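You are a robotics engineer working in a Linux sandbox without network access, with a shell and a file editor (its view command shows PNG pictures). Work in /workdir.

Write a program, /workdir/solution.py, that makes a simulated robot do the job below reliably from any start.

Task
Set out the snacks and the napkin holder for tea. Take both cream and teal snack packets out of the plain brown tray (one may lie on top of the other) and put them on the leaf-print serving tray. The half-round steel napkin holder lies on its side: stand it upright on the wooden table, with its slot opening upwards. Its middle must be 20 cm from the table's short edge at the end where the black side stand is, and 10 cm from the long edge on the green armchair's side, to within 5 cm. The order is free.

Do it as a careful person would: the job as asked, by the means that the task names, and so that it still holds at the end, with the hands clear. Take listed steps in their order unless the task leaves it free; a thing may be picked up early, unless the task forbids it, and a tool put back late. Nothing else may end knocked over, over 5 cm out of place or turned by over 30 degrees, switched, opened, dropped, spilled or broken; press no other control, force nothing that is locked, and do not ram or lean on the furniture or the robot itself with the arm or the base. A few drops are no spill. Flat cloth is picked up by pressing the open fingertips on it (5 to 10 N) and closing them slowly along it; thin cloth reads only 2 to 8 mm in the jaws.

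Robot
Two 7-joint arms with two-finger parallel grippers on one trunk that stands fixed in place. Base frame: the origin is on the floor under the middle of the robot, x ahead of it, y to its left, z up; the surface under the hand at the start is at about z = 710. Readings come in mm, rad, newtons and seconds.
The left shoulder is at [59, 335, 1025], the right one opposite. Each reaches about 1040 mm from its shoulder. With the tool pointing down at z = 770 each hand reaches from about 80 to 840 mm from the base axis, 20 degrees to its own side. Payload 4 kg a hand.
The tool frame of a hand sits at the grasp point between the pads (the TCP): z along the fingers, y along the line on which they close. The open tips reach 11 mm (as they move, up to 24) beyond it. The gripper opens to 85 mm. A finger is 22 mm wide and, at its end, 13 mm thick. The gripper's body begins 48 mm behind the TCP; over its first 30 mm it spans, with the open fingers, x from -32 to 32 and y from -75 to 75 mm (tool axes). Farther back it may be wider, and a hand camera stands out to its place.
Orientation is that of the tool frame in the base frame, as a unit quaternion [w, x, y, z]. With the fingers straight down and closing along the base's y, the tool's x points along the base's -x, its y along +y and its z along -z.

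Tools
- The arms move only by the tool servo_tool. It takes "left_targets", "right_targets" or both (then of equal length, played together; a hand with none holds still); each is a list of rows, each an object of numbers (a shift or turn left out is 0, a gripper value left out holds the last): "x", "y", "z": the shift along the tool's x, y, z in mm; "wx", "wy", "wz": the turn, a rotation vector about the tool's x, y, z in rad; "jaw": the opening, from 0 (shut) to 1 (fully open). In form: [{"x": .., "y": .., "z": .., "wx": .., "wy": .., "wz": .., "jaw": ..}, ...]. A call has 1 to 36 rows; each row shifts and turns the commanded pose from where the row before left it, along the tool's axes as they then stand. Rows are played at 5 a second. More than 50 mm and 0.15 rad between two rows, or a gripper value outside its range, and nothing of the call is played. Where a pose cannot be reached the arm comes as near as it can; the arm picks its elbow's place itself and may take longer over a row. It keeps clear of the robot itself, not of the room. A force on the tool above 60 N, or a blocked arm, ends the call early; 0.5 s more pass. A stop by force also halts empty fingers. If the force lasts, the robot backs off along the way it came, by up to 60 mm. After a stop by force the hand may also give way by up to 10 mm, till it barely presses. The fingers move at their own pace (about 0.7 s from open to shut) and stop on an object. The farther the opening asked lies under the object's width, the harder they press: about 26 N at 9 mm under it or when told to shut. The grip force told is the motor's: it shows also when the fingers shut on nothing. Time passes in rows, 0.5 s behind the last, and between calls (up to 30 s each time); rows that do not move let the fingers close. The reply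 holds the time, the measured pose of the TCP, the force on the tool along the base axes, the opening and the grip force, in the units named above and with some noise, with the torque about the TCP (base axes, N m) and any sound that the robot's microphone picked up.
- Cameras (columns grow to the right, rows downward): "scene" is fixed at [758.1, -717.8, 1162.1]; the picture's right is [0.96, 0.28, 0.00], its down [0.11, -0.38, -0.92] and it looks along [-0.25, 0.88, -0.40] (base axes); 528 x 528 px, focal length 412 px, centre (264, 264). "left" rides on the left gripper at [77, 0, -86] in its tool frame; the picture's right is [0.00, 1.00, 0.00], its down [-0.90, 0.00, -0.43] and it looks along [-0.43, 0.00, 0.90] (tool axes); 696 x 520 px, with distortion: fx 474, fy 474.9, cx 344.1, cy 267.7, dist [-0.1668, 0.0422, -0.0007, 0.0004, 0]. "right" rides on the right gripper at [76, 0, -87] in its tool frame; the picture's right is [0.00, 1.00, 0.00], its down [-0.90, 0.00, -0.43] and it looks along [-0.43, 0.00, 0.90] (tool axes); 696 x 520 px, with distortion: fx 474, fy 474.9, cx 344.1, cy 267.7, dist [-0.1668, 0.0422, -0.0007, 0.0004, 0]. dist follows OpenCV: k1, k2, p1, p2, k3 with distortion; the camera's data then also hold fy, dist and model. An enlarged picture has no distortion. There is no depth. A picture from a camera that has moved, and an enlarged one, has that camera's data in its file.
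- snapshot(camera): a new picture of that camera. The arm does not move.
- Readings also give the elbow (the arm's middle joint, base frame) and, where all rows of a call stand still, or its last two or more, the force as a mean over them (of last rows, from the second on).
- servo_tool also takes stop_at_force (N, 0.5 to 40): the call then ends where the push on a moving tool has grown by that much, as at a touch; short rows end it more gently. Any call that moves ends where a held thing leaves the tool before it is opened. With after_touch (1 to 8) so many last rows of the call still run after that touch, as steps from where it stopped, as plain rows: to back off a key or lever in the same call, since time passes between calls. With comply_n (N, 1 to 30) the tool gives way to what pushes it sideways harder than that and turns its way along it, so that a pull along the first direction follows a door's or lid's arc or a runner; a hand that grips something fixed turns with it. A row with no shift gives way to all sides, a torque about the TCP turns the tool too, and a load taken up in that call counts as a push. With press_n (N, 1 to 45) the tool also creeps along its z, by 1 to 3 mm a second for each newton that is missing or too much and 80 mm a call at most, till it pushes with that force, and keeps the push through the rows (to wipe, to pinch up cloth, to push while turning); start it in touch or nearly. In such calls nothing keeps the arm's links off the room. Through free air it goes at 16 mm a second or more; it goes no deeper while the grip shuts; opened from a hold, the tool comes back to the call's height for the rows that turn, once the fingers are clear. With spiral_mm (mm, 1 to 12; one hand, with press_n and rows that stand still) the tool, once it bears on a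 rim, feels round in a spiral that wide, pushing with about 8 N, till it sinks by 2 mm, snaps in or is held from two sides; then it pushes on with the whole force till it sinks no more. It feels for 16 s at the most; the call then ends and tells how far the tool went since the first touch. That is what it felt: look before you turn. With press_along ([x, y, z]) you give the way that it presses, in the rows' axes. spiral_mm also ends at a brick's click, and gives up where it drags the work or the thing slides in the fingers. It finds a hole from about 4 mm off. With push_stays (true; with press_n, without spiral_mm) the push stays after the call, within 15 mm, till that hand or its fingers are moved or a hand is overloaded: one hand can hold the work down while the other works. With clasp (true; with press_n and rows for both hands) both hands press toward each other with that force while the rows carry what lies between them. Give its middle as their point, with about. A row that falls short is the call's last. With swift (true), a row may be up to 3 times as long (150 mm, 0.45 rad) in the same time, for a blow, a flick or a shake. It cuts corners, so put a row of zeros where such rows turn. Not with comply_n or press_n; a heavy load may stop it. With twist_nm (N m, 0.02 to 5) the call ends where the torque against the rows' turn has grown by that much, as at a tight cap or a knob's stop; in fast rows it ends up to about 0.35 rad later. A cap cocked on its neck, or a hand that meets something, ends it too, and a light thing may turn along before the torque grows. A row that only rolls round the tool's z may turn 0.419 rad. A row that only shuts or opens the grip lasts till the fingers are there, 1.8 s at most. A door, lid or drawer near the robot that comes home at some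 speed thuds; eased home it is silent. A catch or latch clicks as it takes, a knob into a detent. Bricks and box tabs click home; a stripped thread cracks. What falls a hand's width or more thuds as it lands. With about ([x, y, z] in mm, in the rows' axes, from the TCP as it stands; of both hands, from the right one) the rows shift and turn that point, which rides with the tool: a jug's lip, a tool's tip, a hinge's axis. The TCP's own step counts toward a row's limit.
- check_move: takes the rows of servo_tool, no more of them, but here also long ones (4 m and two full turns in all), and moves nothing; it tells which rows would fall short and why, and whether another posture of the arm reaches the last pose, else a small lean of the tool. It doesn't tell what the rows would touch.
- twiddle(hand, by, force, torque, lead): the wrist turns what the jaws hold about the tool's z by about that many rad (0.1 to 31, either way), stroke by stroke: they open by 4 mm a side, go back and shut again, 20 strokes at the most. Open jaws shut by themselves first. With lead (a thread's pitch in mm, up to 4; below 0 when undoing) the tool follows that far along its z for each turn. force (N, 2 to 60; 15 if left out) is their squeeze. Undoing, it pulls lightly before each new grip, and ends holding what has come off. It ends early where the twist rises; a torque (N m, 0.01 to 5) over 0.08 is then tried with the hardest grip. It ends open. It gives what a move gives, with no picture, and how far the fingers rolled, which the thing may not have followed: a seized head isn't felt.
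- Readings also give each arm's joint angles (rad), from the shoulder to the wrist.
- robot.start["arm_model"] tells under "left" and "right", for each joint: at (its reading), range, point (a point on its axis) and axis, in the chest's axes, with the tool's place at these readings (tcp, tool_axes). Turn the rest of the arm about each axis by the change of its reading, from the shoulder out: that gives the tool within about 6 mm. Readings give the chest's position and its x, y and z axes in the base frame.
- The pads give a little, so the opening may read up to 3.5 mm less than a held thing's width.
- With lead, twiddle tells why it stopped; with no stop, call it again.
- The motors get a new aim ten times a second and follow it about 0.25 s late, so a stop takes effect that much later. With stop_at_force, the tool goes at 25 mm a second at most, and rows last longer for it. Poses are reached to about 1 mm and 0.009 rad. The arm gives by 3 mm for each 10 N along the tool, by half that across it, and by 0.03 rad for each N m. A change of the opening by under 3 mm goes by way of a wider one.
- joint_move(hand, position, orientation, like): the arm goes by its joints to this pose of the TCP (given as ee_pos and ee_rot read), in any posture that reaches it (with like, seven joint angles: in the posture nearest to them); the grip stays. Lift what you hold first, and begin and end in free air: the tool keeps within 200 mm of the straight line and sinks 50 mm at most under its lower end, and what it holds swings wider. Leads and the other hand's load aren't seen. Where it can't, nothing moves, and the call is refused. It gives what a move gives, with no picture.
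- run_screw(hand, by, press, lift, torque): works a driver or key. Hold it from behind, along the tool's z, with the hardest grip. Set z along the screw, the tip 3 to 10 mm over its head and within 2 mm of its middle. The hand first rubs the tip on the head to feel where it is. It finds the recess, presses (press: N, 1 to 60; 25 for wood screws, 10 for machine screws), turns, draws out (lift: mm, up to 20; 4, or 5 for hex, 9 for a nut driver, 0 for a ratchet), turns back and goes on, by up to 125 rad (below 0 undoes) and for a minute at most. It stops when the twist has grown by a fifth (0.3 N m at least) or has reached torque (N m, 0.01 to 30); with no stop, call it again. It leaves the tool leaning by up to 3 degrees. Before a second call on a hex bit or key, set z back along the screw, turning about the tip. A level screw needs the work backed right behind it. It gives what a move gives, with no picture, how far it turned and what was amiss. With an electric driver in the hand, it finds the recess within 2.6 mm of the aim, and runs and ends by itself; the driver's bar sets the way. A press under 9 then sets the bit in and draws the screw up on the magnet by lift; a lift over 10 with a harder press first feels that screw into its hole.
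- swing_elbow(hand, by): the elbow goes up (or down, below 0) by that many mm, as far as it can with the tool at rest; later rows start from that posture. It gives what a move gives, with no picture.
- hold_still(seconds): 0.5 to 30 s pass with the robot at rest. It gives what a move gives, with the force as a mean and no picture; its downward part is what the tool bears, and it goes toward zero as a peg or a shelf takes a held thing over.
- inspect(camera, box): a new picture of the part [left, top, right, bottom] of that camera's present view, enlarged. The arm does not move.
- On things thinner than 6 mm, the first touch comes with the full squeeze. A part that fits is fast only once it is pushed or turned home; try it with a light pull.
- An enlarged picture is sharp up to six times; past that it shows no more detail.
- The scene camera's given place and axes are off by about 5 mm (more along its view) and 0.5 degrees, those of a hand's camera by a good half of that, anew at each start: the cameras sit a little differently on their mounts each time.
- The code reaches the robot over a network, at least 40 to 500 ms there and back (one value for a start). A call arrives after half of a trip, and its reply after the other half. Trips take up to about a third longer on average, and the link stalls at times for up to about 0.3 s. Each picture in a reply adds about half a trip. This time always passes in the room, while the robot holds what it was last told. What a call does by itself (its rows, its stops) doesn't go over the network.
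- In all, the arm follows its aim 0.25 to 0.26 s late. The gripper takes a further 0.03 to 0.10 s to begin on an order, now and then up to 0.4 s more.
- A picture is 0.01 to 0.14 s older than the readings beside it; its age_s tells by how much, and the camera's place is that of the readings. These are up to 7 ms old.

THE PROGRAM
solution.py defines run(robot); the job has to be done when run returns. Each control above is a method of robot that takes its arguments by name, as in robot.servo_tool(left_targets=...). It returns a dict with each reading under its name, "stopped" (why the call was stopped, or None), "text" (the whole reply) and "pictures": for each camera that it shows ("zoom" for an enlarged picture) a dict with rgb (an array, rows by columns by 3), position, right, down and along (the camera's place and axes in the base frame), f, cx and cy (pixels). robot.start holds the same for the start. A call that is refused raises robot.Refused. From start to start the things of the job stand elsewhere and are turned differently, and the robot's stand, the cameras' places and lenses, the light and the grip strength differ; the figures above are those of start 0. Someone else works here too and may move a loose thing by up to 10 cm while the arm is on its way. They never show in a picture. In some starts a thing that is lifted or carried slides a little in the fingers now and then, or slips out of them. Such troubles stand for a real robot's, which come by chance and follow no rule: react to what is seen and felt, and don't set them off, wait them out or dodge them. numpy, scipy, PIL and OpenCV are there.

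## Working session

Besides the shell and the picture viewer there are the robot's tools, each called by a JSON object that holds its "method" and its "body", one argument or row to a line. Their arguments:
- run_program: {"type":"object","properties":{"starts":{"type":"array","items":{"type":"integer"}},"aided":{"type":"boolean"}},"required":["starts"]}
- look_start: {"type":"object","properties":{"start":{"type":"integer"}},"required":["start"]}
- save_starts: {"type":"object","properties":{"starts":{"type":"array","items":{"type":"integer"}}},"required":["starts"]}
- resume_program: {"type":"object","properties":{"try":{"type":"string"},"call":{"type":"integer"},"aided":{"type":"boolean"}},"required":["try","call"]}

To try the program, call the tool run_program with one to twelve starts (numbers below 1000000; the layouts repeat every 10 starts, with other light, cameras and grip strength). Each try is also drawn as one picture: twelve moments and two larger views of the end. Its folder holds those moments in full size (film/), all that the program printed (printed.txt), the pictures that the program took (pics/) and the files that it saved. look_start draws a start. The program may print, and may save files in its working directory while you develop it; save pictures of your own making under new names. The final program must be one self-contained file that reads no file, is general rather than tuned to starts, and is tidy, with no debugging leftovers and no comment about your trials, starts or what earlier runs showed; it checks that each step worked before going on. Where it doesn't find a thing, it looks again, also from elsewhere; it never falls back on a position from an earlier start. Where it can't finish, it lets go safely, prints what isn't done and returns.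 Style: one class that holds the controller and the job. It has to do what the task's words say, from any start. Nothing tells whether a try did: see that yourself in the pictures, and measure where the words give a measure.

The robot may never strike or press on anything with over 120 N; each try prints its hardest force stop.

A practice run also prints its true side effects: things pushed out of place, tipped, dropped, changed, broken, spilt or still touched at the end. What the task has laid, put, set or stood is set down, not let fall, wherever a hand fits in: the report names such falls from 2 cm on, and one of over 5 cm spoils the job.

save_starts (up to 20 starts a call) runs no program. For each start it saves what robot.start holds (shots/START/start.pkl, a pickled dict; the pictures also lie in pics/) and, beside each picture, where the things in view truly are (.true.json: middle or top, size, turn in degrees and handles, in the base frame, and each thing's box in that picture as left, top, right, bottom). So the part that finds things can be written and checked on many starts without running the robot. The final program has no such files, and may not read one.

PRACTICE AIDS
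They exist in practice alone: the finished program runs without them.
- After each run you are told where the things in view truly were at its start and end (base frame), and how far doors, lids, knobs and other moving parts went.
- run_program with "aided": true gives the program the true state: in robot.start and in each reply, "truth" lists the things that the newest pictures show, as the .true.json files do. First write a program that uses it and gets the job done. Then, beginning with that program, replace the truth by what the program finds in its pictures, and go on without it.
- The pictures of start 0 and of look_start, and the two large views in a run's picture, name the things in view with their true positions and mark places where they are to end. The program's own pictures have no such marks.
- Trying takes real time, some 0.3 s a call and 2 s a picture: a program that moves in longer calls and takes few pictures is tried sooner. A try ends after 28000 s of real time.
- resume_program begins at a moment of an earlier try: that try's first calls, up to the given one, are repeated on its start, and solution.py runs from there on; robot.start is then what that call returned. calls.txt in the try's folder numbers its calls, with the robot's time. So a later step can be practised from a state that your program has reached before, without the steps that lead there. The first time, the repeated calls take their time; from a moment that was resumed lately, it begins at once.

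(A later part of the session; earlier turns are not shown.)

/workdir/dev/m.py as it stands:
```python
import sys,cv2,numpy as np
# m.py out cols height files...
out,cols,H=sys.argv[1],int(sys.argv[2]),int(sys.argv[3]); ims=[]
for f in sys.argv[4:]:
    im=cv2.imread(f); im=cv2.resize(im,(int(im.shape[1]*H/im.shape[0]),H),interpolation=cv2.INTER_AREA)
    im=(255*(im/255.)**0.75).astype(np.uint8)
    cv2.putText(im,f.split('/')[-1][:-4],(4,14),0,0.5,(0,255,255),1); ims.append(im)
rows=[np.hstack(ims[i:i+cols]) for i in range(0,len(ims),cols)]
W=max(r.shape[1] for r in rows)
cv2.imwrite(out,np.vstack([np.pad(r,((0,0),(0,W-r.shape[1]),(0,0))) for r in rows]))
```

{"method": "run_program", "body": {
  "starts": [100,101,102,103,104,105,106,107,108,109,110,111],
  "aided": true
}}

```text
start 100: the program ran to its end; ended at 171 s after 81 calls; force stops 0; side effects: none; picture: runs/017_start100/film.png
truly, at the start (base frame, mm): snack packet middle [661.0, 178.0, 742.0], turned 89.0 degrees; serving tray top [436.0, -147.0, 713.0], turned -179.0 degrees; snack packet middle [661.0, 177.0, 723.0], turned 90.0 degrees; napkin holder middle [621.0, 304.0, 725.0], turned 39.0 degrees; leaf-print serving tray middle [436.0, -147.0, 718.0], turned -179.0 degrees; brown tray middle [722.0, 230.0, 731.0], turned -90.0 degrees; tea cup middle [776.0, 232.0, 743.0], turned 10.0 degrees
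truly, at the end (base frame, mm): snack packet middle [482.0, -140.0, 727.0]; serving tray top [436.0, -147.0, 713.0], turned -179.0 degrees; snack packet middle [348.0, -149.0, 725.0]; napkin holder middle [622.0, 304.0, 725.0], turned 39.0 degrees; leaf-print serving tray middle [436.0, -147.0, 718.0], turned -179.0 degrees; brown tray middle [722.0, 230.0, 731.0], turned -90.0 degrees; tea cup middle [776.0, 232.0, 743.0], turned 10.0 degrees; tea cup middle [820.0, 277.0, 743.0], turned -92.0 degrees; tea cup middle [824.0, 205.0, 743.0], turned 80.0 degrees; tea cup middle [866.0, 251.0, 743.0], turned 87.0 degrees
Trying again: injected slip
served True

start 101: the program ran to its end; ended at 208 s after 80 calls; force stops 0; side effects: none; picture: runs/017_start101/film.png
truly, at the start (base frame, mm): snack packet middle [611.0, 178.0, 742.0], turned 89.0 degrees; serving tray top [326.0, -312.0, 713.0], turned -80.0 degrees; snack packet middle [611.0, 177.0, 723.0], turned 90.0 degrees; napkin holder middle [571.0, 304.0, 725.0], turned 39.0 degrees; brown tray middle [672.0, 230.0, 731.0], turned -90.0 degrees; tea cup middle [726.0, 232.0, 743.0], turned 10.0 degrees; tea cup middle [774.0, 205.0, 743.0], turned 80.0 degrees; leaf-print serving tray middle [326.0, -312.0, 718.0], turned -80.0 degrees; tea cup middle [770.0, 277.0, 743.0], turned -92.0 degrees; tea cup middle [816.0, 251.0, 743.0], turned 87.0 degrees
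truly, at the end (base frame, mm): snack packet middle [354.0, -375.0, 724.0]; serving tray top [326.0, -312.0, 713.0], turned -80.0 degrees; snack packet middle [310.0, -254.0, 725.0]; napkin holder middle [571.0, 303.0, 725.0], turned 39.0 degrees; leaf-print serving tray middle [326.0, -312.0, 718.0], turned -80.0 degrees; tea cup middle [726.0, 232.0, 743.0], turned 10.0 degrees; brown tray middle [672.0, 230.0, 731.0], turned -90.0 degrees; tea cup middle [770.0, 277.0, 743.0], turned -92.0 degrees; tea cup middle [774.0, 205.0, 743.0], turned 80.0 degrees; tea cup middle [816.0, 251.0, 743.0], turned 87.0 degrees
Trying again: injected slip
served True

start 102: the program ran to its end; ended at 769 s after 325 calls; force stops 0; side effects: snack packet tipped; picture: runs/017_start102/film.png
truly, at the start (base frame, mm): snack packet middle [611.0, 228.0, 742.0], turned 89.0 degrees; serving tray top [380.0, -209.0, 713.0], turned 82.0 degrees; snack packet middle [611.0, 227.0, 723.0], turned 90.0 degrees; napkin holder middle [571.0, 354.0, 725.0], turned 39.0 degrees; leaf-print serving tray middle [380.0, -209.0, 718.0], turned 82.0 degrees; brown tray middle [672.0, 280.0, 731.0], turned -90.0 degrees; tea cup middle [726.0, 282.0, 743.0], turned 10.0 degrees; tea cup middle [770.0, 327.0, 743.0], turned -92.0 degrees; tea cup middle [774.0, 255.0, 743.0], turned 80.0 degrees; tea cup middle [816.0, 301.0, 743.0], turned 87.0 degrees; placemat middle [657.0, -475.0, 710.0]
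truly, at the end (base frame, mm): snack packet middle [619.0, 51.0, 730.0]; serving tray top [380.0, -211.0, 713.0], turned 82.0 degrees; snack packet middle [374.0, -285.0, 723.0]; napkin holder middle [571.0, 354.0, 725.0], turned 39.0 degrees; leaf-print serving tray middle [380.0, -211.0, 718.0], turned 82.0 degrees; tea cup middle [726.0, 282.0, 743.0], turned 10.0 degrees; brown tray middle [672.0, 280.0, 731.0], turned -90.0 degrees; tea cup middle [774.0, 255.0, 743.0], turned 80.0 degrees; tea cup middle [770.0, 327.0, 743.0], turned -92.0 degrees; placemat middle [657.0, -475.0, 710.0]; tea cup middle [816.0, 301.0, 743.0], turned 87.0 degrees
Trying again: stopped in row 4 (left hand): the held thing left the tool
Trying again: injected slip
Trying again: the right hand fell short of its aim
Trying again: the right hand fell short of its aim
Trying again: the right hand fell short of its aim
served False

start 103: the program ran to its end; ended at 183 s after 86 calls; force stops 0; side effects: none; picture: runs/017_start103/film.png
truly, at the start (base frame, mm): snack packet middle [661.0, 178.0, 742.0], turned 89.0 degrees; serving tray top [544.0, -134.0, 713.0], turned -177.0 degrees; snack packet middle [661.0, 177.0, 723.0], turned 90.0 degrees; napkin holder middle [621.0, 304.0, 725.0], turned 39.0 degrees; leaf-print serving tray middle [544.0, -134.0, 718.0], turned -177.0 degrees; brown tray middle [722.0, 230.0, 731.0], turned -90.0 degrees; tea cup middle [776.0, 232.0, 743.0], turned 10.0 degrees; tea cup middle [820.0, 277.0, 743.0], turned -92.0 degrees; tea cup middle [824.0, 205.0, 743.0], turned 80.0 degrees; tea cup middle [866.0, 251.0, 743.0], turned 87.0 degrees
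truly, at the end (base frame, mm): snack packet middle [482.0, -140.0, 726.0]; serving tray top [544.0, -134.0, 713.0], turned -177.0 degrees; snack packet middle [608.0, -139.0, 726.0]; napkin holder middle [622.0, 304.0, 725.0], turned 39.0 degrees; leaf-print serving tray middle [544.0, -134.0, 718.0], turned -177.0 degrees; brown tray middle [722.0, 230.0, 731.0], turned -90.0 degrees; tea cup middle [776.0, 232.0, 743.0], turned 10.0 degrees; tea cup middle [820.0, 277.0, 743.0], turned -92.0 degrees; tea cup middle [824.0, 205.0, 743.0], turned 80.0 degrees; tea cup middle [866.0, 251.0, 743.0], turned 87.0 degrees
Trying again: injected slip
served True

start 104: the program ran to its end; ended at 217 s after 101 calls; force stops 0; side effects: none; picture: runs/017_start104/film.png
truly, at the start (base frame, mm): snack packet middle [661.0, 178.0, 742.0], turned 89.0 degrees; serving tray top [399.0, -288.0, 713.0], turned -75.0 degrees; snack packet middle [661.0, 177.0, 723.0], turned 90.0 degrees; napkin holder middle [621.0, 304.0, 725.0], turned 39.0 degrees; leaf-print serving tray middle [399.0, -288.0, 718.0], turned -75.0 degrees; brown tray middle [722.0, 231.0, 731.0], turned -90.0 degrees; tea cup middle [776.0, 233.0, 743.0], turned 10.0 degrees
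truly, at the end (base frame, mm): snack packet middle [380.0, -238.0, 726.0]; serving tray top [399.0, -288.0, 713.0], turned -75.0 degrees; snack packet middle [421.0, -357.0, 726.0]; napkin holder middle [621.0, 304.0, 725.0], turned 39.0 degrees; leaf-print serving tray middle [399.0, -288.0, 718.0], turned -75.0 degrees; brown tray middle [722.0, 231.0, 731.0], turned -90.0 degrees; tea cup middle [776.0, 233.0, 743.0], turned 10.0 degrees; tea cup middle [820.0, 278.0, 743.0], turned -92.0 degrees; tea cup middle [824.0, 205.0, 743.0], turned 80.0 degrees; tea cup middle [866.0, 251.0, 743.0], turned 87.0 degrees
Trying again: injected slip
Trying again: stopped in row 1 (left hand): the held thing left the tool
served True

start 105: the program ran to its end; ended at 269 s after 111 calls; force stops 0; side effects: none; picture: runs/017_start105/film.png
truly, at the start (base frame, mm): snack packet middle [611.0, 178.0, 742.0], turned 89.0 degrees; serving tray top [315.0, -451.0, 713.0], turned -90.0 degrees; snack packet middle [611.0, 177.0, 723.0], turned 90.0 degrees; napkin holder middle [571.0, 304.0, 725.0], turned 39.0 degrees; brown tray middle [672.0, 231.0, 731.0], turned -90.0 degrees; tea cup middle [726.0, 233.0, 743.0], turned 10.0 degrees; leaf-print serving tray middle [315.0, -451.0, 718.0], turned -90.0 degrees; tea cup middle [774.0, 205.0, 743.0], turned 80.0 degrees; tea cup middle [770.0, 278.0, 743.0], turned -92.0 degrees; placemat middle [658.0, -525.0, 710.0]; tea cup middle [815.0, 251.0, 743.0], turned 87.0 degrees
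truly, at the end (base frame, mm): snack packet middle [310.0, -543.0, 723.0]; serving tray top [315.0, -448.0, 713.0], turned -90.0 degrees; snack packet middle [314.0, -405.0, 724.0]; napkin holder middle [571.0, 304.0, 725.0], turned 39.0 degrees; leaf-print serving tray middle [315.0, -448.0, 718.0], turned -90.0 degrees; tea cup middle [726.0, 233.0, 743.0], turned 10.0 degrees; brown tray middle [672.0, 230.0, 731.0], turned -90.0 degrees; tea cup middle [770.0, 278.0, 743.0], turned -92.0 degrees; tea cup middle [774.0, 205.0, 743.0], turned 80.0 degrees; tea cup middle [815.0, 251.0, 743.0], turned 87.0 degrees
Trying again: injected slip
Trying again: stopped in row 4 (right hand): the held thing left the tool
Trying again: stopped in row 7 (right hand): the held thing left the tool
served True

start 106: the program ran to its end; ended at 189 s after 77 calls; force stops 0; side effects: none; picture: runs/017_start106/film.png
truly, at the start (base frame, mm): snack packet middle [661.0, 228.0, 742.0], turned 89.0 degrees; serving tray top [366.0, -337.0, 713.0], turned -96.0 degrees; snack packet middle [661.0, 227.0, 723.0], turned 90.0 degrees; napkin holder middle [621.0, 354.0, 725.0], turned 39.0 degrees; table top [751.0, -670.0, 710.0], turned -90.0 degrees; brown tray middle [722.0, 281.0, 731.0], turned -90.0 degrees; tea cup middle [776.0, 283.0, 743.0], turned 10.0 degrees; tea cup middle [820.0, 328.0, 743.0], turned -92.0 degrees; tea cup middle [824.0, 255.0, 743.0], turned 80.0 degrees; leaf-print serving tray middle [366.0, -337.0, 718.0], turned -96.0 degrees; tea cup middle [865.0, 301.0, 743.0], turned 87.0 degrees
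truly, at the end (base frame, mm): snack packet middle [355.0, -385.0, 725.0]; serving tray top [366.0, -337.0, 713.0], turned -96.0 degrees; snack packet middle [366.0, -254.0, 727.0]; napkin holder middle [621.0, 354.0, 725.0], turned 39.0 degrees; table top [751.0, -670.0, 710.0], turned -90.0 degrees; leaf-print serving tray middle [366.0, -337.0, 718.0], turned -96.0 degrees; brown tray middle [722.0, 281.0, 731.0], turned -90.0 degrees; tea cup middle [776.0, 283.0, 743.0], turned 10.0 degrees; tea cup middle [824.0, 255.0, 743.0], turned 80.0 degrees; tea cup middle [820.0, 328.0, 743.0], turned -92.0 degrees
Trying again: injected slip
served True

start 107: the program ran to its end; ended at 165 s after 77 calls; force stops 0; side effects: none; picture: runs/017_start107/film.png
truly, at the start (base frame, mm): snack packet middle [661.0, 178.0, 742.0], turned 89.0 degrees; serving tray top [437.0, -159.0, 713.0], turned 89.0 degrees; snack packet middle [661.0, 177.0, 723.0], turned 90.0 degrees; napkin holder middle [621.0, 304.0, 725.0], turned 39.0 degrees; leaf-print serving tray middle [437.0, -159.0, 718.0], turned 89.0 degrees; brown tray middle [722.0, 231.0, 731.0], turned -90.0 degrees; tea cup middle [776.0, 233.0, 743.0], turned 10.0 degrees; tea cup middle [824.0, 205.0, 743.0], turned 80.0 degrees; tea cup middle [820.0, 278.0, 743.0], turned -92.0 degrees
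truly, at the end (base frame, mm): snack packet middle [441.0, -85.0, 728.0]; serving tray top [437.0, -159.0, 713.0], turned 89.0 degrees; snack packet middle [409.0, -211.0, 725.0]; napkin holder middle [621.0, 304.0, 725.0], turned 39.0 degrees; leaf-print serving tray middle [437.0, -159.0, 718.0], turned 89.0 degrees; brown tray middle [722.0, 231.0, 731.0], turned -90.0 degrees; tea cup middle [776.0, 233.0, 743.0], turned 10.0 degrees; tea cup middle [820.0, 278.0, 743.0], turned -92.0 degrees; tea cup middle [824.0, 205.0, 743.0], turned 80.0 degrees; tea cup middle [865.0, 251.0, 743.0], turned 87.0 degrees
Trying again: injected slip
served True

start 108: the program ran to its end; ended at 171 s after 74 calls; force stops 0; side effects: none; picture: runs/017_start108/film.png
truly, at the start (base frame, mm): snack packet middle [611.0, 228.0, 742.0], turned 89.0 degrees; serving tray top [390.0, -161.0, 713.0], turned 88.0 degrees; snack packet middle [611.0, 227.0, 723.0], turned 90.0 degrees; napkin holder middle [571.0, 354.0, 725.0], turned 39.0 degrees; leaf-print serving tray middle [390.0, -161.0, 718.0], turned 88.0 degrees; brown tray middle [672.0, 280.0, 731.0], turned -90.0 degrees; tea cup middle [726.0, 282.0, 743.0], turned 10.0 degrees; tea cup middle [770.0, 327.0, 743.0], turned -92.0 degrees; tea cup middle [774.0, 255.0, 743.0], turned 80.0 degrees; tea cup middle [816.0, 301.0, 743.0], turned 87.0 degrees
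truly, at the end (base frame, mm): snack packet middle [391.0, -89.0, 726.0]; serving tray top [390.0, -161.0, 713.0], turned 88.0 degrees; snack packet middle [383.0, -214.0, 725.0]; napkin holder middle [571.0, 354.0, 725.0], turned 39.0 degrees; leaf-print serving tray middle [390.0, -161.0, 718.0], turned 88.0 degrees; tea cup middle [726.0, 282.0, 743.0], turned 10.0 degrees; brown tray middle [672.0, 280.0, 731.0], turned -90.0 degrees; tea cup middle [774.0, 255.0, 743.0], turned 80.0 degrees; tea cup middle [770.0, 327.0, 743.0], turned -92.0 degrees; tea cup middle [816.0, 301.0, 743.0], turned 87.0 degrees
Trying again: injected slip
served True

start 109: the program ran to its end; ended at 203 s after 81 calls; force stops 0; side effects: none; picture: runs/017_start109/film.png
truly, at the start (base frame, mm): snack packet middle [611.0, 228.0, 742.0], turned 89.0 degrees; serving tray top [342.0, -347.0, 713.0], turned -77.0 degrees; snack packet middle [611.0, 227.0, 723.0], turned 90.0 degrees; napkin holder middle [571.0, 354.0, 725.0], turned 39.0 degrees; brown tray middle [672.0, 281.0, 731.0], turned -90.0 degrees; tea cup middle [726.0, 283.0, 743.0], turned 10.0 degrees; leaf-print serving tray middle [342.0, -347.0, 718.0], turned -77.0 degrees; placemat middle [658.0, -475.0, 710.0]; tea cup middle [774.0, 255.0, 743.0], turned 80.0 degrees; tea cup middle [770.0, 328.0, 743.0], turned -92.0 degrees; tea cup middle [815.0, 301.0, 743.0], turned 87.0 degrees
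truly, at the end (base frame, mm): snack packet middle [326.0, -268.0, 726.0]; serving tray top [342.0, -347.0, 713.0], turned -77.0 degrees; snack packet middle [350.0, -410.0, 725.0]; napkin holder middle [571.0, 354.0, 725.0], turned 39.0 degrees; leaf-print serving tray middle [342.0, -347.0, 718.0], turned -77.0 degrees; tea cup middle [726.0, 283.0, 743.0], turned 10.0 degrees; brown tray middle [672.0, 280.0, 731.0], turned -90.0 degrees; tea cup middle [774.0, 255.0, 743.0], turned 80.0 degrees; tea cup middle [770.0, 328.0, 743.0], turned -92.0 degrees; tea cup middle [815.0, 301.0, 743.0], turned 87.0 degrees
Trying again: injected slip
served True

start 110: the program ran to its end; ended at 218 s after 105 calls; force stops 0; side effects: none; picture: runs/017_start110/film.png
truly, at the start (base frame, mm): snack packet middle [661.0, 178.0, 742.0], turned 89.0 degrees; serving tray top [436.0, -147.0, 713.0], turned -179.0 degrees; snack packet middle [661.0, 177.0, 723.0], turned 90.0 degrees; napkin holder middle [621.0, 304.0, 725.0], turned 39.0 degrees; table top [751.0, -720.0, 710.0], turned -90.0 degrees; leaf-print serving tray middle [436.0, -147.0, 718.0], turned -179.0 degrees; brown tray middle [722.0, 230.0, 731.0], turned -90.0 degrees; tea cup middle [776.0, 232.0, 743.0], turned 10.0 degrees; tea cup middle [824.0, 205.0, 743.0], turned 80.0 degrees; tea cup middle [820.0, 277.0, 743.0], turned -92.0 degrees; tea cup middle [866.0, 251.0, 743.0], turned 87.0 degrees
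truly, at the end (base frame, mm): snack packet middle [424.0, -156.0, 721.0]; serving tray top [436.0, -147.0, 713.0], turned -179.0 degrees; snack packet middle [386.0, -148.0, 738.0]; napkin holder middle [622.0, 304.0, 725.0], turned 39.0 degrees; table top [751.0, -720.0, 710.0], turned -90.0 degrees; leaf-print serving tray middle [436.0, -147.0, 718.0], turned -179.0 degrees; brown tray middle [722.0, 230.0, 731.0], turned -90.0 degrees; tea cup middle [776.0, 232.0, 743.0], turned 10.0 degrees; tea cup middle [820.0, 277.0, 743.0], turned -92.0 degrees; tea cup middle [824.0, 205.0, 743.0], turned 80.0 degrees; tea cup middle [866.0, 251.0, 743.0], turned 87.0 degrees
Trying again: injected slip
Trying again: stopped in row 9 (right hand): the held thing left the tool
served True

start 111: the program ran to its end; ended at 182 s after 80 calls; force stops 0; side effects: none; picture: runs/017_start111/film.png
truly, at the start (base frame, mm): snack packet middle [611.0, 178.0, 742.0], turned 89.0 degrees; serving tray top [326.0, -312.0, 713.0], turned -80.0 degrees; snack packet middle [611.0, 177.0, 723.0], turned 90.0 degrees; napkin holder middle [571.0, 304.0, 725.0], turned 39.0 degrees; leaf-print serving tray middle [326.0, -312.0, 718.0], turned -80.0 degrees; brown tray middle [672.0, 231.0, 731.0], turned -90.0 degrees; tea cup middle [726.0, 233.0, 743.0], turned 10.0 degrees; tea cup middle [774.0, 205.0, 743.0], turned 80.0 degrees; tea cup middle [770.0, 278.0, 743.0], turned -92.0 degrees; placemat middle [658.0, -525.0, 710.0]; tea cup middle [815.0, 251.0, 743.0], turned 87.0 degrees
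truly, at the end (base frame, mm): snack packet middle [345.0, -367.0, 733.0]; serving tray top [326.0, -312.0, 713.0], turned -80.0 degrees; snack packet middle [311.0, -237.0, 726.0]; napkin holder middle [571.0, 304.0, 725.0], turned 39.0 degrees; leaf-print serving tray middle [326.0, -312.0, 718.0], turned -80.0 degrees; tea cup middle [726.0, 233.0, 743.0], turned 10.0 degrees; brown tray middle [672.0, 230.0, 731.0], turned -90.0 degrees; tea cup middle [770.0, 278.0, 743.0], turned -92.0 degrees; tea cup middle [774.0, 205.0, 743.0], turned 80.0 degrees; tea cup middle [815.0, 251.0, 743.0], turned 87.0 degrees
Trying again: injected slip
served True
```

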